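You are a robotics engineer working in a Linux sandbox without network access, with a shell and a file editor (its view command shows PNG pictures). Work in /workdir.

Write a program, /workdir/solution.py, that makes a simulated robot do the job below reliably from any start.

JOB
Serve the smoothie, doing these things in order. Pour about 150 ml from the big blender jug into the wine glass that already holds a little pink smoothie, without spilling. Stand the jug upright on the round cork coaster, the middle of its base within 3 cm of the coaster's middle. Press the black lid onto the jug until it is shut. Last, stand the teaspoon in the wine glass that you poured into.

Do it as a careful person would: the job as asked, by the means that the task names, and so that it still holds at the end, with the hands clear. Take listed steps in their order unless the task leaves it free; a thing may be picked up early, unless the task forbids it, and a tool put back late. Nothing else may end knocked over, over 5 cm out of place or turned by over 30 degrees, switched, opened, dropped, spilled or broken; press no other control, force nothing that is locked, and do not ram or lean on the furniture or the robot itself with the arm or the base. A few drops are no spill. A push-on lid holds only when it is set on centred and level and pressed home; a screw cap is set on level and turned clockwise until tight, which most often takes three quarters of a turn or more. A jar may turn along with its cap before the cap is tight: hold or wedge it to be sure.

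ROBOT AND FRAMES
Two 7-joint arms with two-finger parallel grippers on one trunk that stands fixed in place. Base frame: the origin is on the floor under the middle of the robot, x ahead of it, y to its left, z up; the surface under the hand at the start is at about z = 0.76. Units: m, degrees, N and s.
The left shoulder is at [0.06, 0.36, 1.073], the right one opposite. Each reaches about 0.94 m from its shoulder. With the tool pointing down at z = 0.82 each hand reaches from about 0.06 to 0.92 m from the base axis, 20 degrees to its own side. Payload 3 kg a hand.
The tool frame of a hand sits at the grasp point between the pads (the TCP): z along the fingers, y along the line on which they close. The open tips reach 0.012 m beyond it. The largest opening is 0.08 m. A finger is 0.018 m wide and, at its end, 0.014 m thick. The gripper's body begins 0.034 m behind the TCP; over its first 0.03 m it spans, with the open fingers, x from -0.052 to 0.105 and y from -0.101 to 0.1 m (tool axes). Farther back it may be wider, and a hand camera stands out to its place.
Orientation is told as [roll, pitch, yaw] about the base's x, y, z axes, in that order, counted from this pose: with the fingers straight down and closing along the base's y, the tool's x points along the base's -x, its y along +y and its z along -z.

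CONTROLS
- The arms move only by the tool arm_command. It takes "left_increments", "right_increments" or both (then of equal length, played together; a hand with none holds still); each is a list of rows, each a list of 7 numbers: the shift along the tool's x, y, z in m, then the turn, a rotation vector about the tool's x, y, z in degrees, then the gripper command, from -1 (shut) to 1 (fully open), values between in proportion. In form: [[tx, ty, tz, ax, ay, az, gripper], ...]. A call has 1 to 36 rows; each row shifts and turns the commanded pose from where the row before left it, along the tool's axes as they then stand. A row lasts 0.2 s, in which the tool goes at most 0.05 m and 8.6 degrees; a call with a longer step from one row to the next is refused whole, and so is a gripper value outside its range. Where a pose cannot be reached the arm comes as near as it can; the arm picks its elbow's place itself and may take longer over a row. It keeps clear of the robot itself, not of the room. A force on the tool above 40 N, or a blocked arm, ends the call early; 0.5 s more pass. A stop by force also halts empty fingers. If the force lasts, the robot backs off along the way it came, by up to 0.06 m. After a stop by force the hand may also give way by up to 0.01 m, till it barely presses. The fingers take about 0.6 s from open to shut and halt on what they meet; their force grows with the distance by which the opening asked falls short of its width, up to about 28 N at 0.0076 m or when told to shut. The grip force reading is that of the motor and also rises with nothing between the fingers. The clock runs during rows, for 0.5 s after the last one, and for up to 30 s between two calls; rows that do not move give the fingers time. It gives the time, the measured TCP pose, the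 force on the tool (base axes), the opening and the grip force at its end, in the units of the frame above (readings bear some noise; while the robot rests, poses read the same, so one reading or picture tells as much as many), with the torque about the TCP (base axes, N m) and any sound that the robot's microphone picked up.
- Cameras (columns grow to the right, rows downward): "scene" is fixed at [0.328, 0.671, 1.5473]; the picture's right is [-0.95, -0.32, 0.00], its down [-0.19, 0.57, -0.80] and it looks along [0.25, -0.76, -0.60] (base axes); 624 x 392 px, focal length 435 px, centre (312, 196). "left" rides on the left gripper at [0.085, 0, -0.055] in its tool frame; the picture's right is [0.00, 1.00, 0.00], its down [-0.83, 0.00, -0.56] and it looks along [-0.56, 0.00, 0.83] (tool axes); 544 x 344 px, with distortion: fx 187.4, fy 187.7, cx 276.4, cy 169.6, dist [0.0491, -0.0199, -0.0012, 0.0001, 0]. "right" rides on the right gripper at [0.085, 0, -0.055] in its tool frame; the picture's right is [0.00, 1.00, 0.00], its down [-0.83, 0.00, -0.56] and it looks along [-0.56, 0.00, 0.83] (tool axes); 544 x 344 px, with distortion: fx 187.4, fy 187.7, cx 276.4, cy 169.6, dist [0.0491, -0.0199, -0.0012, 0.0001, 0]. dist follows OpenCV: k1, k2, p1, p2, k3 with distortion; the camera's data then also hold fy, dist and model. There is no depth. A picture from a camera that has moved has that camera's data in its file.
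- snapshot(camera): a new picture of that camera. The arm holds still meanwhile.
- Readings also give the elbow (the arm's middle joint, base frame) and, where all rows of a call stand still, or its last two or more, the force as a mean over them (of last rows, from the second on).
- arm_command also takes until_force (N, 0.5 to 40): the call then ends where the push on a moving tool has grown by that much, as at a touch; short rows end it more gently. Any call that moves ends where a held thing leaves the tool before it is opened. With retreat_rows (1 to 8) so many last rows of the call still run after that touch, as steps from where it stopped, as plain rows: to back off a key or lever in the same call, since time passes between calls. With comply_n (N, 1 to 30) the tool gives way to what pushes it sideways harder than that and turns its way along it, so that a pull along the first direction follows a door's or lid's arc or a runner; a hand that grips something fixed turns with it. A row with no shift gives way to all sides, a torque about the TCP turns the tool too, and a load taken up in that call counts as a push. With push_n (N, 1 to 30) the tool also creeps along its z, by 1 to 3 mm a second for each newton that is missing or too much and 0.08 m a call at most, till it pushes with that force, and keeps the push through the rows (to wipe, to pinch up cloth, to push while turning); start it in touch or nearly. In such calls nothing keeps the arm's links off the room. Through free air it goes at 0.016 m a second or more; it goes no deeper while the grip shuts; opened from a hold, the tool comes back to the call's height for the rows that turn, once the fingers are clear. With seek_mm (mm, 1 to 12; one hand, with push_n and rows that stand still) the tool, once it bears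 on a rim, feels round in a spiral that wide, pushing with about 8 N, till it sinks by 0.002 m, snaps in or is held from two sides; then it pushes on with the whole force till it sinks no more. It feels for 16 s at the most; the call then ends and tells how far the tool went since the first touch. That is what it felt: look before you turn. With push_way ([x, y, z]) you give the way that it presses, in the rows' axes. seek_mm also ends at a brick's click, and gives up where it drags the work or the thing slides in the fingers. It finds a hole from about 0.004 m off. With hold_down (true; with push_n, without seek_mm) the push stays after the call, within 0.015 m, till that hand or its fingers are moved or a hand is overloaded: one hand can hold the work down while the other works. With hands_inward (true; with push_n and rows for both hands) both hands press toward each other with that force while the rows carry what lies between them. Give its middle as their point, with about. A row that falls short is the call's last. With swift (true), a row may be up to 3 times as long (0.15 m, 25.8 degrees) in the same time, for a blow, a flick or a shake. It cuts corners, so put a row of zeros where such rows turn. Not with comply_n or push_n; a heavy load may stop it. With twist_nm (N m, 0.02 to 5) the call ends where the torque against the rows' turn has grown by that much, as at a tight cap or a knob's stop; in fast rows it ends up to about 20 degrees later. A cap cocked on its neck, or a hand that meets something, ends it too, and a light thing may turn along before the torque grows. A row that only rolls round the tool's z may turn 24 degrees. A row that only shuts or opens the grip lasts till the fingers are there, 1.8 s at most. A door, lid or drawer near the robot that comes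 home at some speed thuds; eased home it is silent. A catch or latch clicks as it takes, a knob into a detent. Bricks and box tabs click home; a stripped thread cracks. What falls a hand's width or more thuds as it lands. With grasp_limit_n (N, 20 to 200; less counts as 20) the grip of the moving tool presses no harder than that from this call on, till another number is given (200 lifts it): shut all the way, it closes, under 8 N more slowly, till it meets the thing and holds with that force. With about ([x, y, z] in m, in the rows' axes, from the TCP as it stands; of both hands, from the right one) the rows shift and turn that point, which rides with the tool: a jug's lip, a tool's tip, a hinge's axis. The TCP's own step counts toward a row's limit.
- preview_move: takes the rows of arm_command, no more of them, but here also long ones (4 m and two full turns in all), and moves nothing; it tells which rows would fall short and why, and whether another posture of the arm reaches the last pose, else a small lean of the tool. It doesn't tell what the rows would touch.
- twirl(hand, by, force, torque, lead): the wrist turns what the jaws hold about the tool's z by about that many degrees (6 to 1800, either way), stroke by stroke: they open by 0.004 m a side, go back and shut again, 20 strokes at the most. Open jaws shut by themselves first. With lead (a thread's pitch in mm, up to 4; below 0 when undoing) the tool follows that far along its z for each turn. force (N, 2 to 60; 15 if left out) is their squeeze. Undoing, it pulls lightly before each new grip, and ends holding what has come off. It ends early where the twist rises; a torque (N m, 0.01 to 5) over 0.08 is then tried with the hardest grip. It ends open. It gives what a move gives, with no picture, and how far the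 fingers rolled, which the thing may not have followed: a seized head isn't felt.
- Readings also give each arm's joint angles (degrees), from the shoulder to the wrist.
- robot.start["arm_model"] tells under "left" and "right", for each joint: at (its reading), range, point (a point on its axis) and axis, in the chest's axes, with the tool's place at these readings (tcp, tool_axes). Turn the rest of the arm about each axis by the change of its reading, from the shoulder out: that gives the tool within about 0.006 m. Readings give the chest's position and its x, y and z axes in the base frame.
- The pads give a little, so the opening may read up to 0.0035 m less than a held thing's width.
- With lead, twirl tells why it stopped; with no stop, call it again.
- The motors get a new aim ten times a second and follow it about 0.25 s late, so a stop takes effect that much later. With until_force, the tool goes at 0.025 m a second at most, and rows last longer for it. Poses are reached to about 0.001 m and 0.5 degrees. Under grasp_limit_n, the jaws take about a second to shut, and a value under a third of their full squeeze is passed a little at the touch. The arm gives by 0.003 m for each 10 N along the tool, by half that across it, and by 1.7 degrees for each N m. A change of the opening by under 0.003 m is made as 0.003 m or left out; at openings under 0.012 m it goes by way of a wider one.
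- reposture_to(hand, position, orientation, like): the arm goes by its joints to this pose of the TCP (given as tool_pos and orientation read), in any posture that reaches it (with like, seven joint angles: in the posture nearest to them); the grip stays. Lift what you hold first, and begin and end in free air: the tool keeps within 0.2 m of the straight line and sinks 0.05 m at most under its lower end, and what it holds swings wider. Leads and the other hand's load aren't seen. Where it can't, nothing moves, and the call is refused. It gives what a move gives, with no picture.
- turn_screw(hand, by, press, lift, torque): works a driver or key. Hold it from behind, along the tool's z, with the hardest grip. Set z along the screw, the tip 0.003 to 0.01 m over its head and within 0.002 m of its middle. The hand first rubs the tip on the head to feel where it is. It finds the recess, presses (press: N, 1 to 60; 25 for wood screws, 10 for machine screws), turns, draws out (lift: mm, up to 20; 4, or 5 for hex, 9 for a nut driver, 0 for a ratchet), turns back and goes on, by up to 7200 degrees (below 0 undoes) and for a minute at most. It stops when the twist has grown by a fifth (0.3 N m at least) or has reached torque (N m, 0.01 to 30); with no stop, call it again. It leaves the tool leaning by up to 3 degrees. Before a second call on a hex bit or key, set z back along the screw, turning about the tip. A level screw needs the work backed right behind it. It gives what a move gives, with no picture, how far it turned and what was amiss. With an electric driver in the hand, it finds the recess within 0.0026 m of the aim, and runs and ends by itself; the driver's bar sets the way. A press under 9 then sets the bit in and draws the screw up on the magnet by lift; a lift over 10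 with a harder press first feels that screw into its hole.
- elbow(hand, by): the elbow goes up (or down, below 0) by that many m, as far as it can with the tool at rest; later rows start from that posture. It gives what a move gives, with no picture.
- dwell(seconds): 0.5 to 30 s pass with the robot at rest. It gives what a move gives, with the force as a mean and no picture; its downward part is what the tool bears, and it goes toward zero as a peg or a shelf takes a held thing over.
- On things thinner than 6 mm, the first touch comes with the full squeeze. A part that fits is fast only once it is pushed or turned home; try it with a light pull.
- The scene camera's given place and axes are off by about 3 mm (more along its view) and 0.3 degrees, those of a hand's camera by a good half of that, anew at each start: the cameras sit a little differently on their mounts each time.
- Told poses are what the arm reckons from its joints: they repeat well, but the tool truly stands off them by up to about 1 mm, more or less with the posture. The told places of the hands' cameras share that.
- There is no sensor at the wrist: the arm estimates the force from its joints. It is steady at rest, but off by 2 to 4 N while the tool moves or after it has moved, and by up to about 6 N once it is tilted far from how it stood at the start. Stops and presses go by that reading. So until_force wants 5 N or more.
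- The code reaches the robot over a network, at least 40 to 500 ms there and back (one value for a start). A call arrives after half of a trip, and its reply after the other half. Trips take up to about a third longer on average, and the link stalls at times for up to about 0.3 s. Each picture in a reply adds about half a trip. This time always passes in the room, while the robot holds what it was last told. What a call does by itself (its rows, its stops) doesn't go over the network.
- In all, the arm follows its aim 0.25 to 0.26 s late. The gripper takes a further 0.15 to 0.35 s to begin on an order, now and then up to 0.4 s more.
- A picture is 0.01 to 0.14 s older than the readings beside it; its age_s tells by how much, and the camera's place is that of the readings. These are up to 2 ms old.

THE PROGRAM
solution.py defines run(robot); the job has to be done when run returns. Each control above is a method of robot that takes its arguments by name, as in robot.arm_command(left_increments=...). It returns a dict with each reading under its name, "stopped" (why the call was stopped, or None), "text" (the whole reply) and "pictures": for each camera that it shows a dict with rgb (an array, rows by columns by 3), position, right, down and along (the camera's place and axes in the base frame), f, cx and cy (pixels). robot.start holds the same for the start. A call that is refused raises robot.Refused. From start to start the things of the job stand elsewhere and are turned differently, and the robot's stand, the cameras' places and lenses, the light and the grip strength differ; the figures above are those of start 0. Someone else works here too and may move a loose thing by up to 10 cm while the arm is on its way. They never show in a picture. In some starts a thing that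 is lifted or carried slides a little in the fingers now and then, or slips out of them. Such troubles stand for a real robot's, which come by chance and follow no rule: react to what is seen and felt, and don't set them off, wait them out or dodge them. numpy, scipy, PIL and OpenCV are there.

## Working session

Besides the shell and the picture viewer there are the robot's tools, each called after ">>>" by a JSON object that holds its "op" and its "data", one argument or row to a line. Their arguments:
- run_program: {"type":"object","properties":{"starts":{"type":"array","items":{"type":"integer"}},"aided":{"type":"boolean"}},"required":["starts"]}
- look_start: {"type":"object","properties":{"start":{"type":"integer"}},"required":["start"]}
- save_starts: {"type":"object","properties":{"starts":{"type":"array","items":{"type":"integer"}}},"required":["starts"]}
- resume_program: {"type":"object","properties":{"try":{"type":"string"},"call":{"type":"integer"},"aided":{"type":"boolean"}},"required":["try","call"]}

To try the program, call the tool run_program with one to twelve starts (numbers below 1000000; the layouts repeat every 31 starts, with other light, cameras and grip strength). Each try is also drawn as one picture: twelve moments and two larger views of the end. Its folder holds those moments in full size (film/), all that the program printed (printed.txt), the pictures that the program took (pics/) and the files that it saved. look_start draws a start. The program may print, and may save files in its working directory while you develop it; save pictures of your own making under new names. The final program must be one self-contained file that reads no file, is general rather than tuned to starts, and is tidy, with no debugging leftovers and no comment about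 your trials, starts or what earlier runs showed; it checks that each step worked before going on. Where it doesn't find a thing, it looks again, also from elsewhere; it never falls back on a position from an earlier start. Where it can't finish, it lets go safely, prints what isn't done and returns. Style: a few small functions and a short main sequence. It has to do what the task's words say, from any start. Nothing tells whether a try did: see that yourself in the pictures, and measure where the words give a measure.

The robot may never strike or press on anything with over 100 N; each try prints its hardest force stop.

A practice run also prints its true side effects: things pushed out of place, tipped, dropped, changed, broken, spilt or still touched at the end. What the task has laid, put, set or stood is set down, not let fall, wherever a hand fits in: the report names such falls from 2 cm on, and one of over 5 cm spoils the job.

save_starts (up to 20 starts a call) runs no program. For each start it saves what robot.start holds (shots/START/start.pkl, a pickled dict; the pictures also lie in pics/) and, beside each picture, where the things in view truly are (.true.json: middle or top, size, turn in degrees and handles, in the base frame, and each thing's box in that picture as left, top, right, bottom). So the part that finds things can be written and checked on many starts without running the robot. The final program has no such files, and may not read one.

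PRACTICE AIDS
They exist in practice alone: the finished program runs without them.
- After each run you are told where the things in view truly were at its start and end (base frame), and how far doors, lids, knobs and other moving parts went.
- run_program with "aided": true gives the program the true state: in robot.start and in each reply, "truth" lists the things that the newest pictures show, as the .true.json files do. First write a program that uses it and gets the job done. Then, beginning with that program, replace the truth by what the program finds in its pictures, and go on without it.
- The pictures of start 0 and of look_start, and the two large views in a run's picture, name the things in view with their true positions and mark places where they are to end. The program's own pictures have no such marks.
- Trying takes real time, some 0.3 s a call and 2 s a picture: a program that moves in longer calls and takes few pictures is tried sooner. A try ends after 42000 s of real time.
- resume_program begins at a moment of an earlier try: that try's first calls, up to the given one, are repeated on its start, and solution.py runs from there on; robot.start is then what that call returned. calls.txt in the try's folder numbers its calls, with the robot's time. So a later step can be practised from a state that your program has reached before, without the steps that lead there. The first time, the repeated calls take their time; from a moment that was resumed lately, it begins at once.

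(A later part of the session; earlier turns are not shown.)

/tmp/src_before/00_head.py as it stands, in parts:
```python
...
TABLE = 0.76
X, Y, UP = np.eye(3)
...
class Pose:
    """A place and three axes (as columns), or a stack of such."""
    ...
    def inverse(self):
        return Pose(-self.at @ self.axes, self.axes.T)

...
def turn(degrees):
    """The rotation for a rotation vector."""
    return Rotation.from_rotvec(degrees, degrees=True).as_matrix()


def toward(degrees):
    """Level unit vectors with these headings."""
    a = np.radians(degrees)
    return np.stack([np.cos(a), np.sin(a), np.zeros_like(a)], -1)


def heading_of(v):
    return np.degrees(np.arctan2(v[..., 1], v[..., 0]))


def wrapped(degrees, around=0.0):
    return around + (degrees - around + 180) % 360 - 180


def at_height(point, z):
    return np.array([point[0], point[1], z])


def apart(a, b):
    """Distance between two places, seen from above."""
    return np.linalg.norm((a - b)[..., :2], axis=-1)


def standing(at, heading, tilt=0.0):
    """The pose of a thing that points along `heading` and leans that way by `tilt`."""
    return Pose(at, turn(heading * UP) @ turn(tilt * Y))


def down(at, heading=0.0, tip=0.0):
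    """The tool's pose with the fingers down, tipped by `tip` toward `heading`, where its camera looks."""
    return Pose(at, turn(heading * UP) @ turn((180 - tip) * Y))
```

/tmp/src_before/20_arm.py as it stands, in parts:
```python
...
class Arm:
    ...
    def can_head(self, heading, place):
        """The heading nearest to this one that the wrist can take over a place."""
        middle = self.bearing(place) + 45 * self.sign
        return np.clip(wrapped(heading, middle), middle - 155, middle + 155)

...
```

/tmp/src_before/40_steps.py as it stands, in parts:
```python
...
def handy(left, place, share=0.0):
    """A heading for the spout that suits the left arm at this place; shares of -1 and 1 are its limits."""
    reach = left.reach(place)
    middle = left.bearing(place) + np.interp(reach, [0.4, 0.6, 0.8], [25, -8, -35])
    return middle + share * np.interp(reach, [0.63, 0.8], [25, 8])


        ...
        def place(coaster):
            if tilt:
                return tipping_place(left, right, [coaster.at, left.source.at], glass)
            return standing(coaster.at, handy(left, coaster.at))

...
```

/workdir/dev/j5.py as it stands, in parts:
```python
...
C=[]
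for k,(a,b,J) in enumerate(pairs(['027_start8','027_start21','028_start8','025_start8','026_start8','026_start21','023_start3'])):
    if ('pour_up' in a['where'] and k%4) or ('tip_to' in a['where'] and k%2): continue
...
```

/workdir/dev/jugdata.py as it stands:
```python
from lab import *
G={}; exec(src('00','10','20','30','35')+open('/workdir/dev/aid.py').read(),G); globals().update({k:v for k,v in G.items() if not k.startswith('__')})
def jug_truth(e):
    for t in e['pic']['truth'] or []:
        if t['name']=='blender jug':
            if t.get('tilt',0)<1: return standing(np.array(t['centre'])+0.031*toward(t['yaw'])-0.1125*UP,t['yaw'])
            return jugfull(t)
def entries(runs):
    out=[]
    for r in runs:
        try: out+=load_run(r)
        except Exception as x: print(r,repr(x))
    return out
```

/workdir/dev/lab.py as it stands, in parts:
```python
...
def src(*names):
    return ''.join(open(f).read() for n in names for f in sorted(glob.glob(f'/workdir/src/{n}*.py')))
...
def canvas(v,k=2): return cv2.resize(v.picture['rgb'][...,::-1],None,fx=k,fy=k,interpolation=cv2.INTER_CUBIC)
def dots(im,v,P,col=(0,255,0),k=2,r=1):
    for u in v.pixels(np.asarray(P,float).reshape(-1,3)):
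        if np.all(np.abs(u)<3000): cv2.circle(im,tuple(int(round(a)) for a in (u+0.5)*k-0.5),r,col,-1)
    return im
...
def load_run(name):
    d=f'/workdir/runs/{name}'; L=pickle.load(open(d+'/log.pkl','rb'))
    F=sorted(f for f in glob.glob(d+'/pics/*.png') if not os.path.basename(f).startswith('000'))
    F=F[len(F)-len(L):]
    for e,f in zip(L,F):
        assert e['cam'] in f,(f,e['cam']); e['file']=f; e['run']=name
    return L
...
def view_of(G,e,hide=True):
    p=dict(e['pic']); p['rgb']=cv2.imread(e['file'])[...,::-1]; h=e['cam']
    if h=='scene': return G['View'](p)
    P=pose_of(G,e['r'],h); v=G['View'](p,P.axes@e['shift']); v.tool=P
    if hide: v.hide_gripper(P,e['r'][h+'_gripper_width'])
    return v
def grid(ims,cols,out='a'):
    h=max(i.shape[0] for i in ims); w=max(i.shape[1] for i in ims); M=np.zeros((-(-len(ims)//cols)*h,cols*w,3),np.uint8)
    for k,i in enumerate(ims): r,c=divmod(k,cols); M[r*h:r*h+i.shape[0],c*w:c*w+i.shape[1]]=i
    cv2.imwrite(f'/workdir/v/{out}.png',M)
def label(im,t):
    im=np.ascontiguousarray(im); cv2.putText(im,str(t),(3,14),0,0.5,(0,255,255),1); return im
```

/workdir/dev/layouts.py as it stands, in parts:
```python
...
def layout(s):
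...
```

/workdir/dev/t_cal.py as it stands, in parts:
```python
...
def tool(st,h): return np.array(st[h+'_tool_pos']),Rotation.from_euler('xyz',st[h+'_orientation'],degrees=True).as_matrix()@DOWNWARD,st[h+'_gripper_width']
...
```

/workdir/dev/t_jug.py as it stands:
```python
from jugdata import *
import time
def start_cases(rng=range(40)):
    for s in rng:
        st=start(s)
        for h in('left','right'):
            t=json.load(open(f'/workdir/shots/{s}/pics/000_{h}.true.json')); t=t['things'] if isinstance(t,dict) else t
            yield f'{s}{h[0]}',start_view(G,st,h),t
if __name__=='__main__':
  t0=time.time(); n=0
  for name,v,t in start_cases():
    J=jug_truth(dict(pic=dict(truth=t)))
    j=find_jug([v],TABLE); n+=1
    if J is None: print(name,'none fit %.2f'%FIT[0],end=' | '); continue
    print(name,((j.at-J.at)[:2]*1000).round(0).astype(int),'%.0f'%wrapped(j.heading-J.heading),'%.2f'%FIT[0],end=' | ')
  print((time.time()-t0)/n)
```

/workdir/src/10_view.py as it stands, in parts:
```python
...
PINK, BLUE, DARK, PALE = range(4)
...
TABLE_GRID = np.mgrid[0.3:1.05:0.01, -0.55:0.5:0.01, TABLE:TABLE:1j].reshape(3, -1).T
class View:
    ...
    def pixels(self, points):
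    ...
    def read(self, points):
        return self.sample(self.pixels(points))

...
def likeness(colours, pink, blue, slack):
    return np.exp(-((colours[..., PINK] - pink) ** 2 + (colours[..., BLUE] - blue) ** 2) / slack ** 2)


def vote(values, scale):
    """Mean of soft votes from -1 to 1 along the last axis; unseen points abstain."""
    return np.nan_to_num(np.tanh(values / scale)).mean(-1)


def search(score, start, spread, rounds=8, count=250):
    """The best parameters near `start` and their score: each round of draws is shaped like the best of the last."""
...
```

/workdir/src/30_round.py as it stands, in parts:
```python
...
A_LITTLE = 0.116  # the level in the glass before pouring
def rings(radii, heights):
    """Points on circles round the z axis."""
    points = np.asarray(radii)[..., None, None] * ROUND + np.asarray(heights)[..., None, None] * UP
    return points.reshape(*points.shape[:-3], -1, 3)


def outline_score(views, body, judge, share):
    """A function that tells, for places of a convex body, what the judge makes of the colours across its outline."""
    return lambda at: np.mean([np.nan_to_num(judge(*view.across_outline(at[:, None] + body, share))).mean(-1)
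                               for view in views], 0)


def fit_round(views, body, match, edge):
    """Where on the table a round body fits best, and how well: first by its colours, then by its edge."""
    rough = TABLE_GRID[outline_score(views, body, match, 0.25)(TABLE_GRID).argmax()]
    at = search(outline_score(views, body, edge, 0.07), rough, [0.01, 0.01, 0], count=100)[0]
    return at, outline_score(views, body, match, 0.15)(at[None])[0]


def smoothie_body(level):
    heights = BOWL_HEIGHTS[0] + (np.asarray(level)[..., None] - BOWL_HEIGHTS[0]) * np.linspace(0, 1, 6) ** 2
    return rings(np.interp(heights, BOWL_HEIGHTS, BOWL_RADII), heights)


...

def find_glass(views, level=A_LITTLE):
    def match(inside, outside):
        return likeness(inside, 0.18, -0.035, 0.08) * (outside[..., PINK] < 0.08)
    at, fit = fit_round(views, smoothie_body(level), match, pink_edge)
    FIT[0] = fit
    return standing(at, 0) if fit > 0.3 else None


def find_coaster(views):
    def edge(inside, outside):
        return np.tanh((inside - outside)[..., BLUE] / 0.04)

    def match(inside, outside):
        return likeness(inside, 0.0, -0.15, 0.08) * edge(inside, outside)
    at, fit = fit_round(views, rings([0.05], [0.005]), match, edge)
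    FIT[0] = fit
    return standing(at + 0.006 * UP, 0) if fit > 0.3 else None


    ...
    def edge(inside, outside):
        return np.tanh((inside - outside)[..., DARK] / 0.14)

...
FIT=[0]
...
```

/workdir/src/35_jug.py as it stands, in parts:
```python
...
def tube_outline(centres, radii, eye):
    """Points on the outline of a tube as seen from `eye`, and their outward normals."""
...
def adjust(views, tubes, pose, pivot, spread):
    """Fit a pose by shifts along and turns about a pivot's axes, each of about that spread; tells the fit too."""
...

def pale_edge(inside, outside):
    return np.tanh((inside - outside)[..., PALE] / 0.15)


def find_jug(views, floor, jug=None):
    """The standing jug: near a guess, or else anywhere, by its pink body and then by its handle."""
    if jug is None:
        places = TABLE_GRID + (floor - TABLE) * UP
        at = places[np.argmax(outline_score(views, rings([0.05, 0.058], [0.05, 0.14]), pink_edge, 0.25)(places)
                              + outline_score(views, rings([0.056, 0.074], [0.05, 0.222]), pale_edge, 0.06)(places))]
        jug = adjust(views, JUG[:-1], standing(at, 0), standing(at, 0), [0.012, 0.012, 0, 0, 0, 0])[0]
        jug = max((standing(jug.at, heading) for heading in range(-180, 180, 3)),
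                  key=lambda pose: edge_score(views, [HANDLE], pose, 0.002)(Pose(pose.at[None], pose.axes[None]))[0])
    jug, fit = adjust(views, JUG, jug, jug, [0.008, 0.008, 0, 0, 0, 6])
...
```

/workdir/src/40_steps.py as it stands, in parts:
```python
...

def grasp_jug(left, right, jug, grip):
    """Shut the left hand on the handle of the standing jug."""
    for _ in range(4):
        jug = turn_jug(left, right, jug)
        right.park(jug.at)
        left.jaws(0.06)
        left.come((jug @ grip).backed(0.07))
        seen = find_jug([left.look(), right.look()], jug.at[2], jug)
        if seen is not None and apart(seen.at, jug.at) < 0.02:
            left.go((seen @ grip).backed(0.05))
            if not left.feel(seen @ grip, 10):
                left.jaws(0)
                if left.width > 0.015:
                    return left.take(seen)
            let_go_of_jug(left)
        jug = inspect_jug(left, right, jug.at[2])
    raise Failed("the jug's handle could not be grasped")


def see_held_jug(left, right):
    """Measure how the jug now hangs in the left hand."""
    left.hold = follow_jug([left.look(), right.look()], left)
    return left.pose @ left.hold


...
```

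View /workdir/v/a.png

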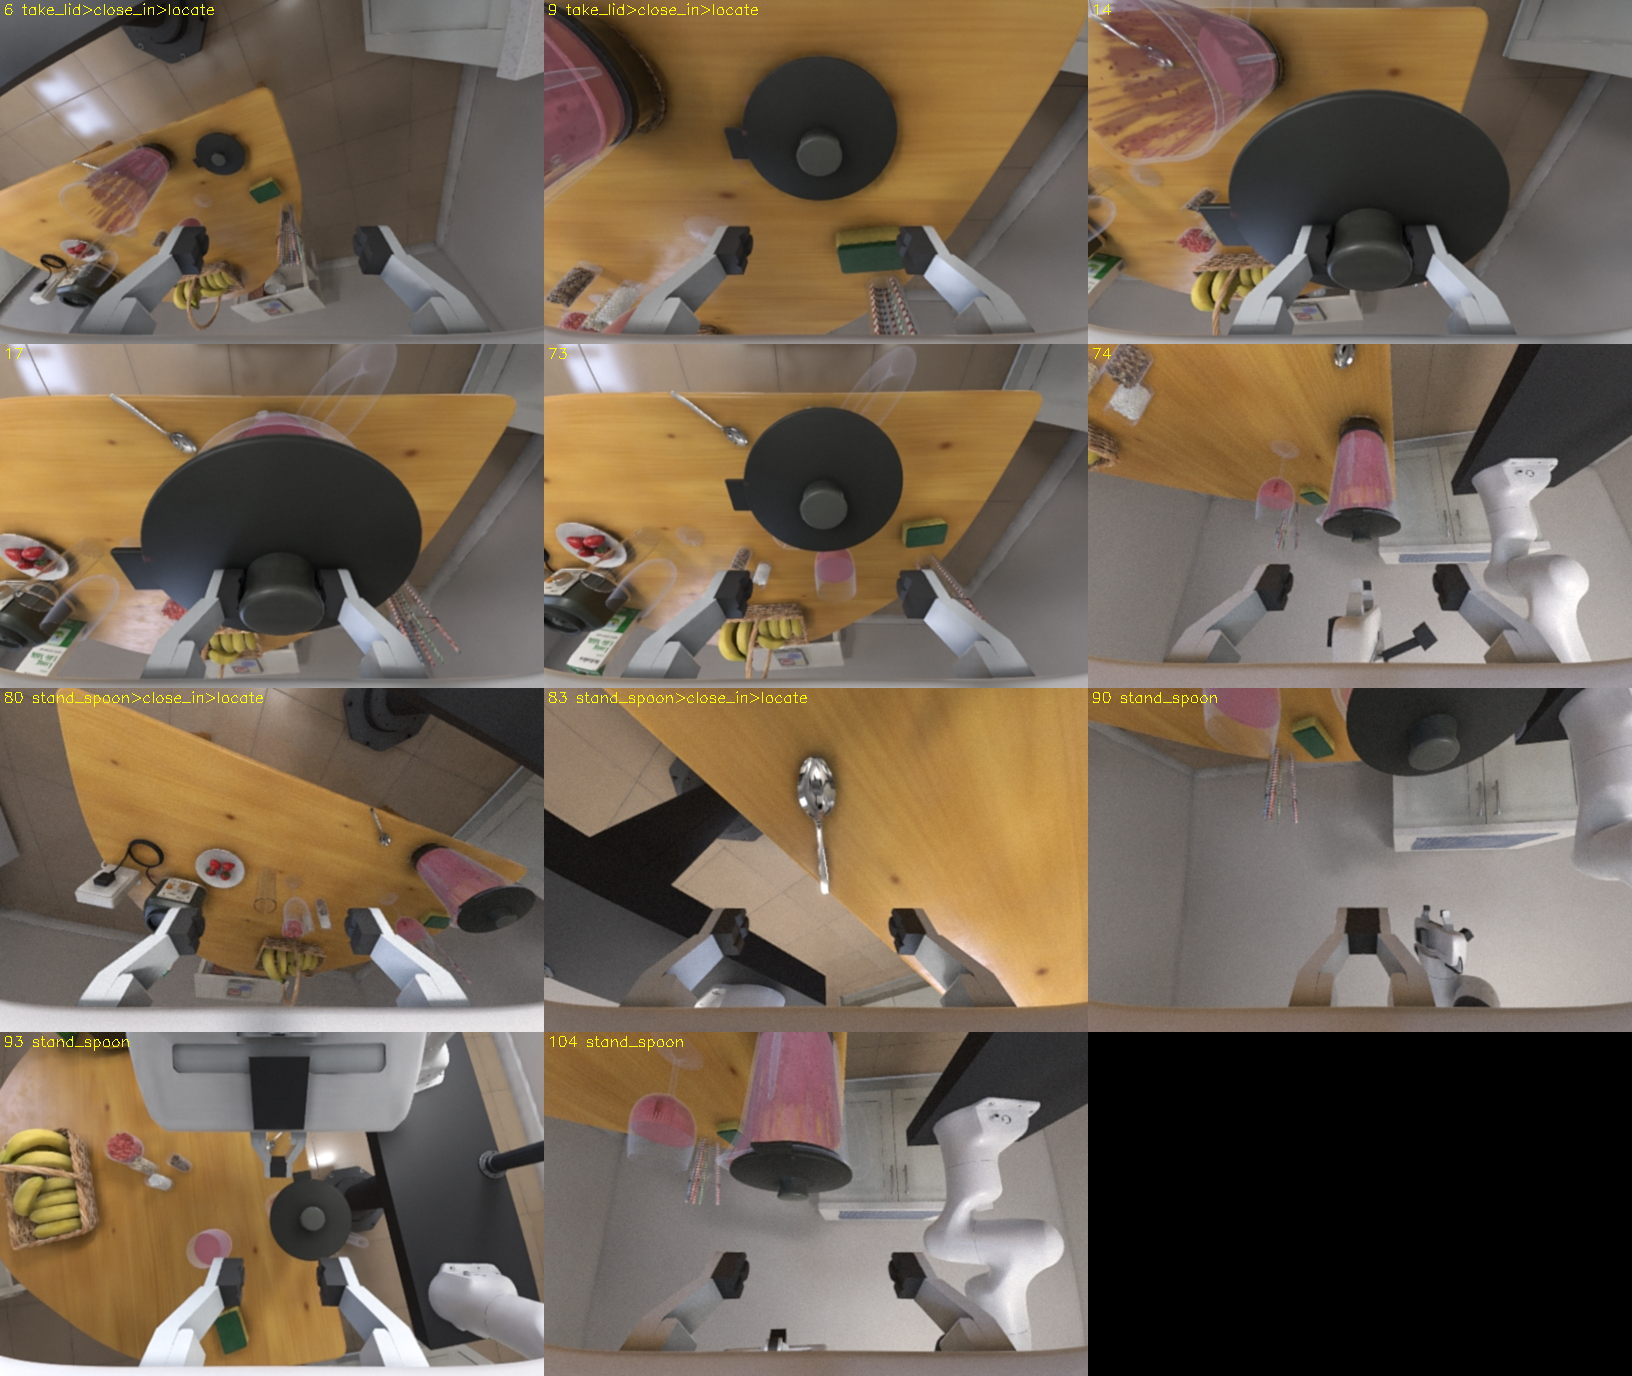

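```bash
cd /workdir && cat >> src/35_jug.py <<'E'


# The spoon from the tip of its bowl to the end of its handle, which points along x.
SPOON_LINE = np.linspace(-0.066, 0.068, 28)[:, None] * X + 0.006 * UP
SPOON_RADII = np.interp(SPOON_LINE[:, 0], [-0.07, -0.06, -0.045, -0.032, -0.018, 0.01, 0.065],
                        [0.003, 0.011, 0.0145, 0.012, 0.003, 0.0025, 0.0045])


def find_spoon(views):
    """The lying spoon: a grey bowl on the wood, with a grey handle that has wood on both sides."""
    def score(poses):
        margin = (SPOON_RADII + 0.007)[:, None] * Y
        greys = [[view.read(poses.place(SPOON_LINE + side * margin))[..., BLUE] for side in (0, -1, 1)] for view in views]
        return np.mean([vote(np.minimum(middle, 0) - np.maximum(one, other), 0.08) for middle, one, other in greys], 0)

    def laid(trials):
        return Pose(trials * [1, 1, 0] + TABLE * UP + 0.045 * toward(trials[..., 2]), turn(trials[..., 2:] * UP))

    def grey(inside, outside):
        return likeness(inside, 0.0, -0.02, 0.12) * np.tanh((inside - outside)[..., BLUE] / 0.08)

    bowls = TABLE_GRID[np.argsort(outline_score(views, rings([0.018], [0.006]), grey, 0.6)(TABLE_GRID))[-80:]]
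    trials = np.array([[x, y, heading] for x, y, _ in bowls for heading in range(0, 360, 4)])
    best, fit = search(lambda trials: score(laid(trials)), trials[score(laid(trials)).argmax()], [0.008, 0.008, 6])
    spoon = adjust(views, [(SPOON_LINE, SPOON_RADII, BLUE)], laid(best), laid(best), [0.008, 0.004, 0, 0, 0, 4])[0]
    FIT[0] = fit
    return spoon if fit > 0.0 else None
E
cat > dev/t_all.py <<'E'
from t_jug import *
from multiprocessing import Pool
cv2.setNumThreads(1)
def truth_pose(t,kind):
    v=[type('V',(),dict(picture=dict(truth=t)))]
    return dict(glass=true_glass,coaster=true_coaster,lid=true_lid,spoon=true_spoon)[kind](v)
def cases(runs,starts=range(40),skip=('pour_up','see_held','tip_to','grasp_jug')):
    C=[(n,v,t,0.117) for n,v,t in start_cases(starts)]
    for r in runs:
        L=load_run(r); poured=r.startswith('029'); known={}
        for e in L:
            if 'pour_up' in e['where']: poured=True
            if e['cam']=='scene' or e['pic']['truth'] is None or any(k in e['where'] for k in skip): continue
            C.append(('%s:%d%s'%(r,e['n'],e['cam'][0]),view_of(G,e),e['pic']['truth'],0.156 if poured else 0.117))
    return C
def one(a):
    i,kind=a; n,v,t,level=C[i]; FIT[0]=-1
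    f=dict(glass=lambda V:find_glass(V,level),coaster=find_coaster,lid=find_lid,spoon=find_spoon)[kind]([v]); T=truth_pose(t,kind)
    return n,FIT[0],None if f is None else f.at,None if f is None or T is None else np.r_[(f.at-T.at)[:2]*1000,wrapped(f.heading-T.heading)],T is not None
def report(kind,R):
    good=[r for r in R if r[3] is not None and np.hypot(*r[3][:2])<15]; bad=[r for r in R if r[2] is not None and not any(r is g for g in good)]
    E=np.array([r[3] for r in good]); print(kind,'good',len(good),'of',sum(r[4] for r in R),'mean',E.mean(0).round(1),'sd',E.std(0).round(1),'max',np.abs(E).max(0).round(1))
    print('  good fits pct',np.percentile([r[1] for r in good],[0,5,10,25,50,100]).round(2),'lowest',[(r[0],round(r[1],2)) for r in sorted(good,key=lambda r:r[1])[:8]])
    print('  bad',[(r[0],round(float(r[1]),2),r[2][:2].round(2).tolist(),r[4]) for r in sorted(bad,key=lambda r:-r[1])[:10]])
if __name__=='__main__':
    C=cases(sys.argv[2:] or ['027_start8','027_start21','029_start8','026_start21','023_start3'])
    with Pool(2) as p:
        for kind in sys.argv[1].split(','): report(kind,p.map(one,[(i,kind) for i in range(len(C))]))
E
cd dev; export OMP_NUM_THREADS=1 OPENBLAS_NUM_THREADS=1; time python3 t_all.py spoon,glass,coaster
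```

```text
spoon good 106 of 153 mean [1.2 0.4 0. ] sd [2.2 4.6 2.8] max [ 6.4 10.8  7.5]
  good fits pct [0.48 0.65 0.7  0.77 0.88 0.97] lowest [('027_start21:217l', np.float32(0.48)), ('023_start3:21r', np.float32(0.52)), ('35l', np.float32(0.55)), ('39r', np.float32(0.55)), ('37l', np.float32(0.63)), ('17l', np.float32(0.64)), ('32l', np.float32(0.67)), ('28l', np.float32(0.67))]
  bad [('027_start8:230l', 0.75, [0.94, 0.31], True), ('7r', 0.68, [0.49, -0.16], True), ('3r', 0.66, [0.86, 0.46], True), ('023_start3:3r', 0.66, [0.86, 0.46], True), ('027_start21:221l', 0.64, [0.93, 0.34], True), ('5l', 0.64, [0.87, -0.48], True), ('027_start21:219l', 0.62, [0.39, -0.22], True), ('029_start8:14l', 0.6, [0.92, -0.54], True), ('029_start8:100r', 0.58, [0.86, 0.39], True), ('19r', 0.58, [0.86, 0.45], True)]
glass good 123 of 155 mean [0.8 0.6 0. ] sd [1.9 2.6 0. ] max [7.2 7.9 0. ]
  good fits pct [0.33 0.5  0.56 0.61 0.68 0.85] lowest [('027_start21:39r', np.float32(0.33)), ('027_start8:60r', np.float32(0.35)), ('023_start3:6r', np.float32(0.41)), ('029_start8:90r', np.float32(0.43)), ('33l', np.float32(0.44)), ('029_start8:100r', np.float32(0.46)), ('027_start8:11r', np.float32(0.5)), ('10l', np.float32(0.5))]
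  bad [('027_start8:221r', 0.5, [0.43, 0.08], True), ('029_start8:14l', 0.48, [0.46, 0.11], True), ('029_start8:1r', 0.47, [0.42, 0.09], True), ('029_start8:80r', 0.42, [0.45, -0.04], True), ('027_start8:184r', 0.41, [0.52, 0.03], True), ('027_start21:210r', 0.39, [0.61, 0.16], True), ('029_start8:6l', 0.38, [0.44, 0.15], True), ('029_start8:77l', 0.38, [0.45, 0.15], True), ('027_start8:226l', 0.37, [0.44, 0.14], True), ('027_start21:65r', 0.32, [0.84, -0.23], True)]
coaster good 97 of 155 mean [0.4 0.3 0. ] sd [1.4 2.3 0. ] max [3.5 8.4 0. ]
  good fits pct [0.35 0.42 0.51 0.7  0.77 0.93] lowest [('027_start8:11r', np.float32(0.35)), ('027_start21:8r', np.float32(0.38)), ('6r', np.float32(0.39)), ('027_start8:226l', np.float32(0.42)), ('3r', np.float32(0.42)), ('023_start3:3r', np.float32(0.42)), ('14r', np.float32(0.45)), ('027_start8:232l', np.float32(0.46))]
  bad [('28l', 0.6, [0.72, -0.26], True), ('023_start3:22l', 0.6, [0.86, 0.14], True), ('9l', 0.5, [1.04, 0.03], True), ('12r', 0.47, [1.04, -0.05], True), ('027_start8:234l', 0.46, [0.88, 0.32], True), ('26r', 0.46, [0.68, -0.13], True), ('31r', 0.42, [1.05, -0.24], True), ('029_start8:14l', 0.42, [0.72, -0.3], True), ('0r', 0.41, [1.04, -0.05], True), ('027_start8:230l', 0.4, [0.88, 0.33], True)]
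real	1m9.682s
user	1m39.799s
sys	0m20.086s
```

```bash
cd /workdir/dev; cat > j6.py <<'E'
from t_all import *
C=cases(['027_start8','027_start21','029_start8','026_start21','023_start3'])
def f(i):
    n,v,t,l=C[i]; c=find_coaster([v]); T=truth_pose(t,'coaster')
    if c is None: return None
    ok=T is not None and apart(c.at,T.at)<0.015
    ins=v.read((c.at+rings([0.01,0.02,0.03,0.04],[0]*4))[None])[0]; out=v.read((c.at+rings([0.058,0.064],[0]*2))[None])[0]
    tex=np.nanmedian(np.abs(np.diff(ins[72:,DARK])))
    return ok,n,np.r_[FIT[0],np.nanmedian(ins,0),np.nanstd(ins,0)[:2],np.nanmedian(out,0)[:2],np.nanmedian(ins,0)-np.nanmedian(out,0),tex]
with Pool(2) as p: R=[r for r in p.map(f,range(len(C))) if r]
np.set_printoptions(precision=3)
T=np.array([r[2] for r in R if r[0]]); print('fit | in P B D L | sd P B | out P B | diff P B D L | tex')
print(np.percentile(T,[0,5,50,95,100],axis=0))
for r in R:
    if not r[0]: print(r[2],r[1])
E
python3 j6.py
```

```text
fit | in P B D L | sd P B | out P B | diff P B D L | tex
[[ 0.353 -0.019 -0.156 -1.231  4.219  0.002  0.003 -0.061 -0.223  0.026  0.054 -0.021 -0.046  0.002]
 [ 0.418 -0.01  -0.149 -1.216  4.417  0.002  0.003 -0.05  -0.218  0.029  0.058 -0.016  0.14   0.002]
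 [ 0.774  0.002 -0.138 -1.176  4.576  0.003  0.004 -0.032 -0.201  0.035  0.067 -0.009  0.216  0.005]
 [ 0.919  0.019 -0.1   -1.139  4.761  0.019  0.029 -0.018 -0.184  0.045  0.076  0.004  0.257  0.009]
 [ 0.933  0.132 -0.029 -1.055  5.034  0.084  0.051  0.009 -0.105  0.157  0.149  0.073  0.436  0.011]]
[ 0.412  0.002 -0.141 -1.219  4.759  0.032  0.025 -0.027 -0.208  0.029  0.067 -0.025  0.277  0.011] 0r
[ 0.356  0.003 -0.128 -1.198  4.7    0.059  0.026 -0.025 -0.202  0.028  0.075 -0.01   0.223  0.002] 4l
[ 0.384  0.01  -0.133 -1.142  4.412  0.049  0.033 -0.025 -0.199  0.035  0.066 -0.012  0.222  0.016] 4r
[ 0.502  0.008 -0.116 -1.129  4.425  0.014  0.023 -0.035 -0.208  0.043  0.092 -0.016  0.352  0.01 ] 9l
[ 0.395 -0.005 -0.127 -1.127  4.37   0.042  0.028 -0.04  -0.195  0.035  0.069 -0.018  0.273  0.014] 9r
[ 0.471  0.006 -0.114 -1.183  4.655  0.029  0.022 -0.028 -0.19   0.033  0.076 -0.037  0.38   0.012] 12r
[ 0.383  0.009 -0.094 -1.138  4.497  0.012  0.036 -0.02  -0.154  0.029  0.061 -0.016  0.204  0.004] 19r
[ 0.308 -0.008 -0.12  -1.141  4.455  0.046  0.03  -0.052 -0.177  0.044  0.057 -0.006  0.159  0.017] 20r
[ 0.384  0.009 -0.147 -1.173  4.525  0.017  0.034 -0.027 -0.208  0.036  0.06  -0.008  0.192  0.003] 21r
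[ 0.319 -0.018 -0.096 -1.193  4.749  0.014  0.029 -0.062 -0.173  0.044  0.078 -0.006  0.231  0.004] 23l
[ 0.458 -0.005 -0.161 -1.178  4.494  0.023  0.042 -0.028 -0.203  0.023  0.041  0.014  0.032  0.005] 26r
[ 0.6   -0.002 -0.119 -1.221  4.815  0.017  0.036 -0.041 -0.189  0.039  0.07  -0.011  0.236  0.004] 28l
[ 0.388  0.012 -0.146 -1.135  4.344  0.049  0.029 -0.015 -0.191  0.028  0.044 -0.021  0.14   0.012] 29r
[ 0.423  0.002 -0.122 -1.182  4.647  0.033  0.03  -0.034 -0.189  0.035  0.067 -0.03   0.36   0.013] 31r
[ 0.37  -0.028 -0.164 -1.208  4.648  0.013  0.03  -0.031 -0.167  0.003  0.002 -0.006  0.074  0.002] 027_start8:228l
[ 0.4    0.022 -0.058 -1.137  4.554  0.03   0.042 -0.026 -0.172  0.048  0.115  0.01   0.215  0.011] 027_start8:230l
[ 0.463  0.011 -0.06  -1.158  4.607  0.014  0.034 -0.02  -0.164  0.031  0.105  0.013  0.152  0.006] 027_start8:234l
[ 0.363  0.013 -0.148 -1.15   4.429  0.019  0.035 -0.027 -0.209  0.041  0.06  -0.005  0.182  0.002] 027_start21:1r
[ 0.351  0.013 -0.14  -1.185  4.581  0.021  0.037 -0.029 -0.201  0.042  0.06  -0.002  0.156  0.004] 027_start21:71r
[ 0.324  0.017 -0.137 -1.174  4.548  0.023  0.04  -0.026 -0.203  0.043  0.066 -0.002  0.167  0.002] 027_start21:78r
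[ 0.312  0.021 -0.127 -1.154  4.479  0.017  0.038 -0.021 -0.202  0.042  0.075 -0.012  0.229  0.003] 027_start21:210r
[ 0.372  0.003 -0.136 -1.15   4.455  0.016  0.029 -0.028 -0.191  0.032  0.055 -0.008  0.171  0.002] 027_start21:219l
[ 0.396  0.026 -0.037 -1.144  4.643  0.023  0.035 -0.017 -0.151  0.043  0.115  0.016  0.184  0.009] 027_start21:225l
[ 0.379 -0.001 -0.148 -1.16   4.439  0.016  0.032 -0.027 -0.2    0.025  0.052 -0.018  0.19   0.002] 029_start8:6l
[ 0.417 -0.001 -0.122 -1.209  4.742  0.016  0.038 -0.041 -0.2    0.04   0.078 -0.005  0.213  0.003] 029_start8:14l
[ 0.373  0.009 -0.138 -1.166  4.522  0.016  0.041 -0.027 -0.21   0.036  0.072 -0.016  0.266  0.003] 029_start8:16r
[ 0.303  0.009 -0.042 -1.171  4.721  0.024  0.044 -0.016 -0.161  0.025  0.119  0.003  0.172  0.022] 029_start8:17l
[ 0.369  0.013 -0.135 -1.171  4.557  0.017  0.042 -0.027 -0.21   0.04   0.075 -0.02   0.294  0.002] 029_start8:19r
[ 0.362  0.012 -0.134 -1.167  4.535  0.016  0.04  -0.026 -0.21   0.038  0.076 -0.02   0.285  0.003] 029_start8:57r
[ 0.396  0.012 -0.133 -1.17   4.551  0.016  0.041 -0.026 -0.21   0.038  0.077 -0.019  0.288  0.003] 029_start8:63r
[ 0.367  0.012 -0.133 -1.177  4.581  0.017  0.041 -0.027 -0.21   0.039  0.076 -0.018  0.276  0.003] 029_start8:69r
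[ 0.355  0.008 -0.133 -1.174  4.564  0.02   0.042 -0.029 -0.211  0.037  0.077 -0.018  0.286  0.003] 029_start8:74r
[ 0.335  0.001 -0.145 -1.157  4.469  0.015  0.032 -0.027 -0.195  0.028  0.05  -0.009  0.173  0.002] 029_start8:77l
[ 0.312  0.011 -0.099 -1.156  4.587  0.019  0.045 -0.007 -0.147  0.018  0.048  0.003  0.101  0.004] 029_start8:90r
[ 0.32   0.012 -0.14  -1.159  4.491  0.018  0.038 -0.028 -0.215  0.04   0.075 -0.014  0.268  0.004] 029_start8:104r
[ 0.307  0.012 -0.141 -1.166  4.514  0.016  0.036 -0.026 -0.215  0.038  0.074 -0.015  0.26   0.003] 029_start8:109r
[ 0.33   0.012 -0.14  -1.185  4.606  0.017  0.037 -0.027 -0.214  0.039  0.074 -0.016  0.277  0.003] 029_start8:115r
[ 0.359  0.013 -0.149 -1.151  4.429  0.019  0.035 -0.027 -0.209  0.04   0.06  -0.005  0.181  0.003] 026_start21:1r
[ 0.598  0.004 -0.078 -1.183  4.738  0.011  0.037 -0.033 -0.183  0.037  0.104 -0.03   0.394  0.003] 023_start3:22l
```

```bash
cd /workdir && python3 - <<'E'
s=open('src/30_round.py').read()
s=s.replace('''        return likeness(inside, 0.0, -0.15, 0.08) * edge(inside, outside)
''','''        even = likeness(inside - np.roll(inside, 7, -2), 0.0, 0.0, 0.02)
        return even * likeness(inside, 0.0, -0.14, 0.08) * edge(inside, outside)
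''')
a=s.index('def find_glass'); b=s.index('def find_coaster')
s=s[:a]+'''def pale_edge(inside, outside):
    return np.tanh((inside - outside)[..., PALE] / 0.15)


def find_glass(views, level=A_LITTLE):
    def match(inside, outside):
        return likeness(inside, 0.18, -0.035, 0.08) * (outside[..., PINK] < 0.08) - (outside[..., PINK] > 0.12)
    at, fit = fit_round(views, smoothie_body(level), match, pink_edge)
    FIT[0] = fit
    return standing(at, 0) if fit > 0.1 else None


'''+s[b:]
s=s.replace("fit > 0.3","fit > 0.1")
open('src/30_round.py','w').write(s)
s=open('src/35_jug.py').read()
s=s.replace('''def pale_edge(inside, outside):
    return np.tanh((inside - outside)[..., PALE] / 0.15)


''','')
a=s.index('def find_spoon')
s=s[:a]+'''def find_spoon(views):
    """The lying spoon: a grey bowl on the wood, with a grey handle that has wood on both sides."""
    def grey(inside, outside):
        return likeness(outside, -0.03, -0.2, 0.1) * np.tanh((inside - outside)[..., BLUE] / 0.08)

    def bowl(inside, outside):
        return likeness(inside, 0.0, -0.02, 0.12) * grey(inside, outside)

    def laid(trials):
        return Pose(trials * [1, 1, 0] + TABLE * UP + 0.045 * toward(trials[..., 2]), turn(trials[..., 2:] * UP))

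    def score(trials):
        poses, margin, fits = laid(trials), (SPOON_RADII + 0.007)[:, None] * Y, []
        for view in views:
            middle, one, other = (view.read(poses.place(SPOON_LINE + side * margin)) for side in (0, -1, 1))
            fits.append(np.nan_to_num(np.minimum(grey(middle, one), grey(middle, other))).mean(-1))
        return np.mean(fits, 0)

    on_bowl = outline_score(views, rings([0.012, 0.012], [0.003, 0.009]) * [1.5, 1.5, 1], bowl, 0.6)
    trials = np.array([[x, y, heading] for x, y, _ in TABLE_GRID[np.argsort(on_bowl(TABLE_GRID))[-60:]]
                       for heading in range(0, 360, 4)])
    best = search(lambda trials: score(trials) * on_bowl(at_height(trials.T, TABLE + 0 * trials[:, 0]).T),
                  trials[(score(trials) * on_bowl(at_height(trials.T, TABLE + 0 * trials[:, 0]).T)).argmax()], [0.008, 0.008, 6])
    best, fit = best
    spoon = adjust(views, [(SPOON_LINE, SPOON_RADII, BLUE)], laid(best), laid(best), [0.008, 0.004, 0, 0, 0, 4])[0]
    FIT[0] = fit
    return spoon if fit > 0.0 else None
'''
open('src/35_jug.py','w').write(s)
E
sed -i "s/(r\[0\],round(r\[1\],2))/(r[0],round(float(r[1]),2))/" dev/t_all.py
cd dev; export OMP_NUM_THREADS=1 OPENBLAS_NUM_THREADS=1; time python3 t_all.py spoon,glass,coaster
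```

```text
spoon good 112 of 153 mean [1.4 0.3 4.7] sd [ 2.3  4.5 28.8] max [ 11.3  11.1 178.8]
  good fits pct [0.07 0.24 0.33 0.52 0.63 0.86] lowest [('029_start8:77l', 0.07), ('10l', 0.16), ('21l', 0.17), ('5l', 0.19), ('0l', 0.21), ('027_start21:217l', 0.21), ('35l', 0.26), ('23l', 0.26)]
  bad [('7r', 0.35, [0.49, -0.16], True), ('38r', 0.3, [0.49, -0.16], True), ('6l', 0.22, [0.83, -0.47], True), ('029_start8:109r', 0.18, [0.72, 0.13], True), ('029_start8:115r', 0.18, [0.72, 0.12], False), ('029_start8:104r', 0.18, [0.72, 0.12], True), ('023_start3:3r', 0.16, [0.86, 0.46], True), ('029_start8:63r', 0.16, [0.71, 0.13], True), ('029_start8:69r', 0.16, [0.71, 0.13], True), ('027_start8:228l', 0.15, [0.42, -0.17], True)]
glass good 128 of 155 mean [0.8 0.6 0. ] sd [1.9 2.6 0. ] max [7.2 7.9 0. ]
  good fits pct [0.17 0.37 0.5  0.61 0.67 0.85] lowest [('17r', 0.17), ('2r', 0.17), ('027_start21:192r', 0.23), ('027_start21:194r', 0.26), ('14r', 0.29), ('027_start21:39r', 0.33), ('027_start8:60r', 0.35), ('023_start3:6r', 0.41)]
  bad [('027_start8:221r', 0.5, [0.43, 0.08], True), ('029_start8:14l', 0.48, [0.46, 0.11], True), ('029_start8:1r', 0.44, [0.42, 0.09], True), ('027_start8:184r', 0.41, [0.52, 0.03], True), ('023_start3:22l', 0.3, [0.8, -0.14], True), ('027_start21:210r', 0.28, [0.61, 0.16], True), ('027_start21:152r', 0.26, [0.83, -0.23], True), ('027_start21:154r', 0.25, [0.83, -0.23], True), ('027_start21:151r', 0.25, [0.83, -0.23], True), ('029_start8:17l', 0.2, [0.45, 0.06], True)]
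coaster good 97 of 155 mean [0.4 0.5 0. ] sd [1.4 2.1 0. ] max [4.  8.4 0. ]
  good fits pct [0.13 0.27 0.37 0.59 0.7  0.88] lowest [('027_start21:225l', 0.13), ('20r', 0.15), ('6r', 0.17), ('19r', 0.23), ('28l', 0.24), ('28r', 0.28), ('0r', 0.3), ('35l', 0.32)]
  bad [('023_start3:22l', 0.18, [0.86, 0.14], True), ('029_start8:80r', 0.16, [0.86, -0.36], True), ('029_start8:6l', 0.16, [0.9, 0.06], True), ('027_start21:210r', 0.16, [0.46, -0.38], True), ('029_start8:77l', 0.16, [0.91, 0.08], True), ('027_start8:232l', 0.15, [0.9, 0.04], True), ('029_start8:1r', 0.14, [0.35, -0.12], True), ('029_start8:99l', 0.14, [0.78, -0.38], True), ('027_start8:11r', 0.14, [0.36, 0.02], True), ('027_start8:226l', 0.13, [1.0, 0.1], True)]
real	1m26.003s
user	1m58.891s
sys	0m21.268s
```

```bash
cd /workdir/dev; cat > j7.py <<'E'
from t_all import *
C=cases(['029_start8','027_start8'],[7,38,6,10,21]); ims=[]
for n,v,t,l in C:
    if n in eval(sys.argv[1]):
        f=find_spoon([v]); T=truth_pose(t,'spoon'); k=6; im=canvas(v,k); P=[]
        for J,c in ((T,(0,255,0)),(f,(0,0,255))):
            p,nn=tube_outline(SPOON_LINE,SPOON_RADII,J.inverse().place(v.eye[None])[0]); dots(im,v,J.place(p),c,k,1); P.append(J.place(p))
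        px=v.pixels(P[0])*k; lo=np.clip(px.min(0)-100,0,None).astype(int); hi=(px.max(0)+100).astype(int)
        c=im[lo[1]:hi[1],lo[0]:hi[0]]; s=min(500/c.shape[1],600/c.shape[0]); ims.append(label(cv2.resize(c,None,fx=s,fy=s),n))
        print(n,FIT,(T.inverse()@f).at*1000,wrapped(f.heading-T.heading))
grid(ims,3)
E
python3 j7.py "('7r','38r','7l','029_start8:83r','029_start8:80r','027_start8:11r')"
```

```text
7l [np.float32(0.36132666)] [-0.2538 -3.3712  0.    ] 4.635054931525161
7r [np.float32(0.34579027)] [33.3083 -0.726   0.    ] 179.80352575491509
38r [np.float32(0.29961678)] [35.0843 -1.9304  0.    ] 178.33964722735413
029_start8:80r [np.float32(0.81081057)] [-8.3207  1.8973  0.    ] 1.69898413954553
029_start8:83r [np.float32(0.5936582)] [-1.9379 -0.8024  0.    ] 0.8490512164611914
027_start8:11r [np.float32(0.71790636)] [-3.1029 -1.5059  0.    ] 3.665264498634116
```

View /workdir/v/a.png

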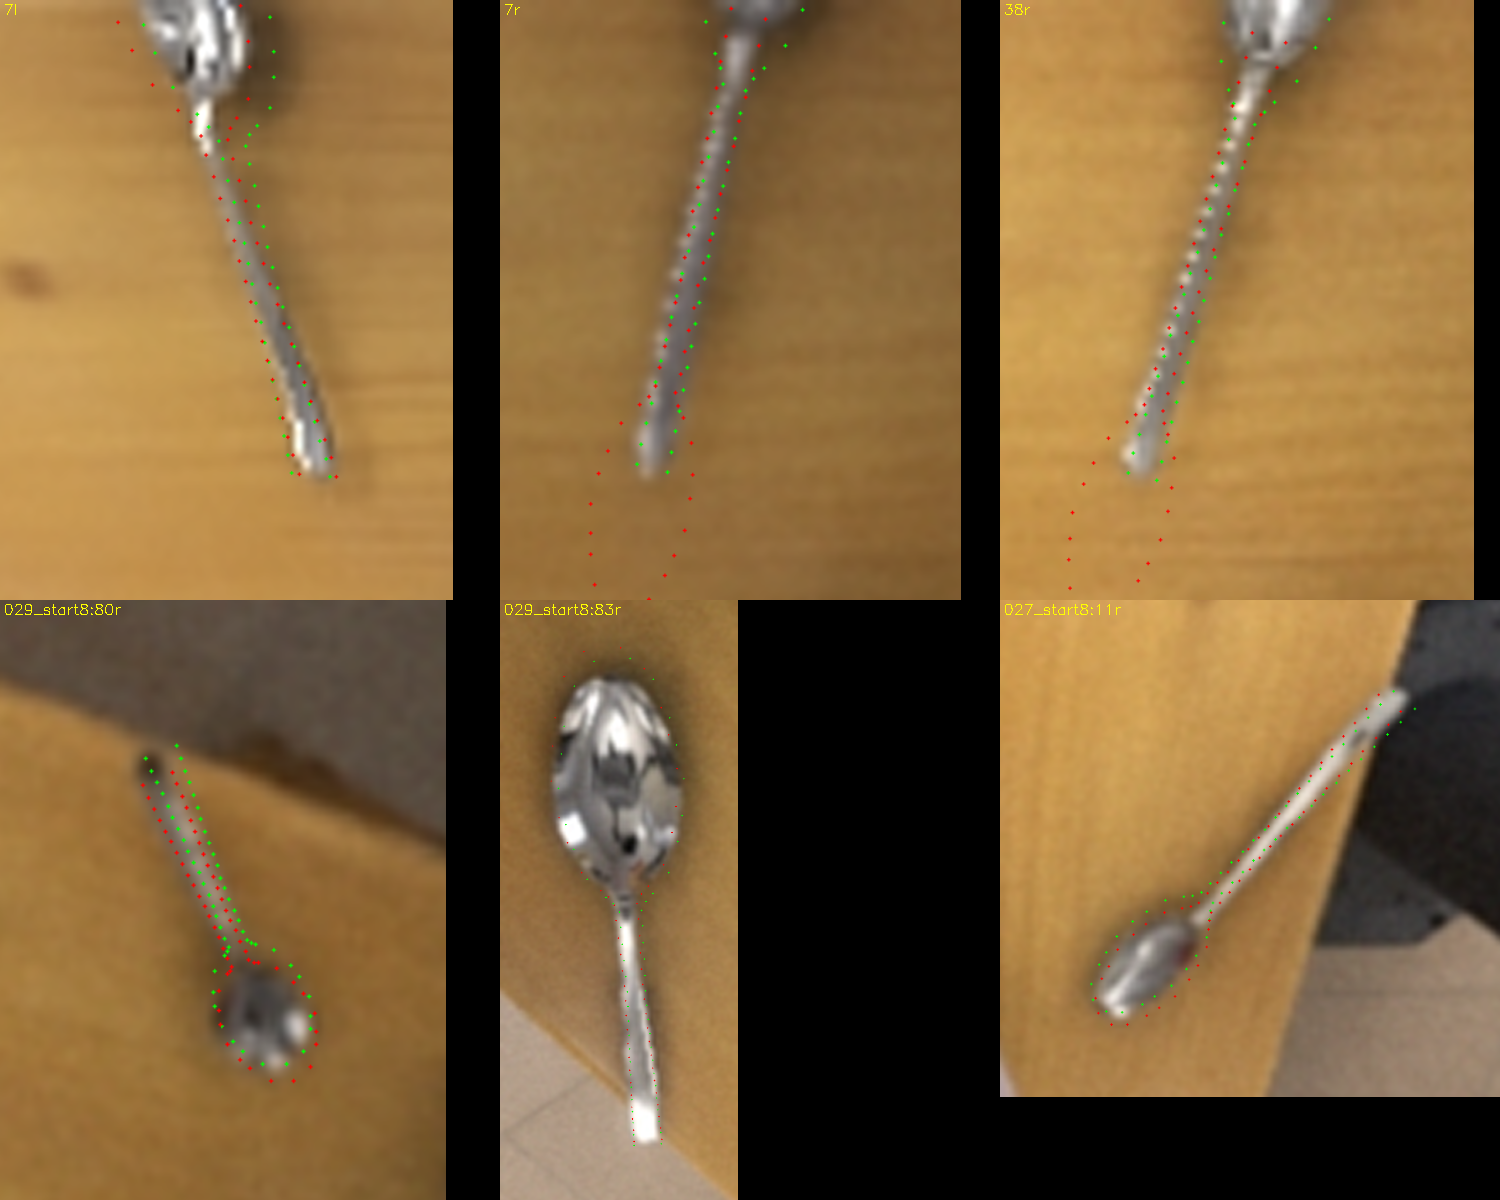

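```bash
cd /workdir/dev; cat layouts.py; cat > p7.py <<'E'
from lab import *
G={}; exec(src('00','10','20','30','35','40'),G); globals().update({k:v for k,v in G.items() if not k.startswith('__')})
class A(Arm):
    def __init__(s,side): s.side=side; s.sign=1 if side=='right' else -1
l,r=A('left'),A('right')
HAND=np.array([[x,y,0] for x in(-0.035,0,0.035) for y in np.linspace(-0.101,0.101,9)]+[[-0.052,y,0] for y in(-0.03,0,0.03)]+[[x,y,0] for x in(0.07,0.105) for y in(-0.025,0,0.025)])
def clear(tool,jug,others):
    P=tool.place(HAND); d={'jug':apart(P,jug.at).min()-0.074,'handle':min(apart(P,jug.at-k*jug.axes[:,0]).min() for k in(0.08,0.1,0.12))-0.011,'spout':apart(P,jug.at+0.08*jug.axes[:,0]).min()-0.01}
    for n,(c,rad) in others.items(): d[n]=apart(P,np.array(c)).min()-rad
    n=min(d,key=d.get); return d[n],n
for s in range(31):
    L=layout(s); c=np.array(L['coaster']['centre']); g=np.array(L['wine glass']['centre']); sp=L['teaspoon']; jug=standing(c,handy(l,c))
    S=standing(np.array(sp['centre']),sp['yaw']+180); h=r.can_head(S.heading,S.at)
    lid=np.array(L['blender lid']['handles'][0]) if 'blender lid' in L else None
    o={'glass':(g,0.04)}
    if 'glass of straws' in L: o['straws']=(L['glass of straws']['centre'],0.06)
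    out='%2d coaster %s glass %s spoon %s %4.0f clip %3.0f clear %.3f %-6s'%(s,c[:2],g[:2],S.at[:2],S.heading,wrapped(h-S.heading),*clear(down(S.at,h),jug,o))
    if lid is not None: out+=' | lid %s h0 %.3f %-6s toward %.3f %-6s best %.3f'%(lid[:2],*clear(down(lid,0),jug,o),*clear(down(lid,heading_of(c-lid)),jug,o),max(clear(down(lid,h),jug,o)[0] for h in range(-170,60,10)))
    print(out)
E
python3 p7.py
```

```text
import json,os,numpy as np
def layout(s):
    th={}
    for c in('scene','left','right'):
        for t in json.load(open(f'/workdir/shots/{s}/pics/000_{c}.true.json'))['things']:
            n=t['name']
            if n=='wine glass' and t['yaw']==-90 and t['centre'][1]<-0.15: n='empty'
            th[n]=t
    return th
 0 coaster [0.566 0.064] glass [0.845 0.037] spoon [ 0.408 -0.171]  -16 clip   0 clear 0.102 jug   
 1 coaster [0.63  0.163] glass [0.739 0.306] spoon [ 0.598 -0.307]  -16 clip   0 clear 0.291 jug   
 2 coaster [ 0.464 -0.001] glass [ 0.937 -0.017] spoon [ 0.498 -0.152]  -71 clip   0 clear -0.025 jug   
 3 coaster [ 0.458 -0.027] glass [0.851 0.148] spoon [ 0.453 -0.242]  -99 clip   6 clear 0.036 jug   
 4 coaster [0.4   0.003] glass [0.666 0.247] spoon [ 0.549 -0.256]  -29 clip   0 clear 0.125 jug   
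 5 coaster [0.461 0.139] glass [0.81  0.057] spoon [ 0.557 -0.319] -145 clip -10 clear 0.288 jug   
 6 coaster [0.429 0.062] glass [0.733 0.152] spoon [ 0.562 -0.4  ]   73 clip   0 clear 0.328 jug   
 7 coaster [0.497 0.074] glass [0.822 0.255] spoon [ 0.453 -0.151]  -13 clip   0 clear 0.054 jug   
 8 coaster [0.476 0.061] glass [0.681 0.086] spoon [ 0.44 -0.14] -126 clip  -4 clear 0.031 jug   
 9 coaster [0.394 0.132] glass [0.806 0.215] spoon [ 0.521 -0.337] -154 clip  -3 clear 0.308 jug   
10 coaster [0.493 0.086] glass [ 0.779 -0.006] spoon [ 0.598 -0.429] -263 clip   0 clear 0.345 glass 
11 coaster [0.456 0.09 ] glass [0.858 0.114] spoon [ 0.488 -0.084]  -69 clip   0 clear -0.005 jug   
12 coaster [0.404 0.062] glass [0.65  0.073] spoon [ 0.391 -0.38 ]   68 clip   0 clear 0.309 jug   
13 coaster [0.503 0.122] glass [0.678 0.196] spoon [ 0.568 -0.317]   87 clip   0 clear 0.313 jug   
14 coaster [0.66  0.113] glass [0.815 0.081] spoon [ 0.55  -0.455]   54 clip   0 clear 0.436 jug    | lid [0.528 0.3  ] h0 0.003 handle toward 0.052 handle best 0.058
15 coaster [0.61  0.057] glass [ 0.741 -0.013] spoon [ 0.55  -0.383] -236 clip   0 clear 0.271 glass 
16 coaster [ 0.646 -0.01 ] glass [0.685 0.169] spoon [ 0.427 -0.403]  -98 clip   0 clear 0.269 jug   
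17 coaster [0.469 0.038] glass [0.871 0.179] spoon [ 0.545 -0.354]  -17 clip   0 clear 0.220 jug   
18 coaster [0.486 0.053] glass [0.796 0.013] spoon [ 0.462 -0.282]   72 clip   0 clear 0.205 jug   
19 coaster [0.489 0.085] glass [0.85  0.094] spoon [ 0.476 -0.343] -215 clip   0 clear 0.252 jug   
20 coaster [0.444 0.158] glass [0.719 0.3  ] spoon [ 0.47  -0.311] -209 clip   0 clear 0.292 jug   
21 coaster [0.646 0.132] glass [0.919 0.254] spoon [ 0.559 -0.289] -111 clip   9 clear 0.251 jug   
22 coaster [0.555 0.119] glass [0.785 0.17 ] spoon [ 0.445 -0.073] -231 clip   0 clear 0.041 jug   
23 coaster [0.409 0.048] glass [0.702 0.242] spoon [ 0.438 -0.254] -134 clip -10 clear 0.126 jug   
24 coaster [0.518 0.088] glass [0.699 0.166] spoon [ 0.462 -0.085] -265 clip   0 clear 0.048 jug   
25 coaster [0.701 0.109] glass [0.847 0.157] spoon [ 0.515 -0.244]  -24 clip   0 clear 0.223 jug   
26 coaster [0.621 0.113] glass [0.702 0.256] spoon [ 0.479 -0.135] -131 clip  -1 clear 0.104 jug   
27 coaster [0.583 0.118] glass [ 0.673 -0.028] spoon [ 0.565 -0.347] -195 clip   0 clear 0.195 glass 
28 coaster [ 0.461 -0.028] glass [0.781 0.138] spoon [ 0.508 -0.346]    5 clip   0 clear 0.146 jug   
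29 coaster [0.418 0.007] glass [0.822 0.167] spoon [ 0.513 -0.263]   85 clip   0 clear 0.152 jug   
30 coaster [ 0.453 -0.013] glass [0.709 0.15 ] spoon [ 0.486 -0.227]  -62 clip   0 clear 0.036 jug   
```

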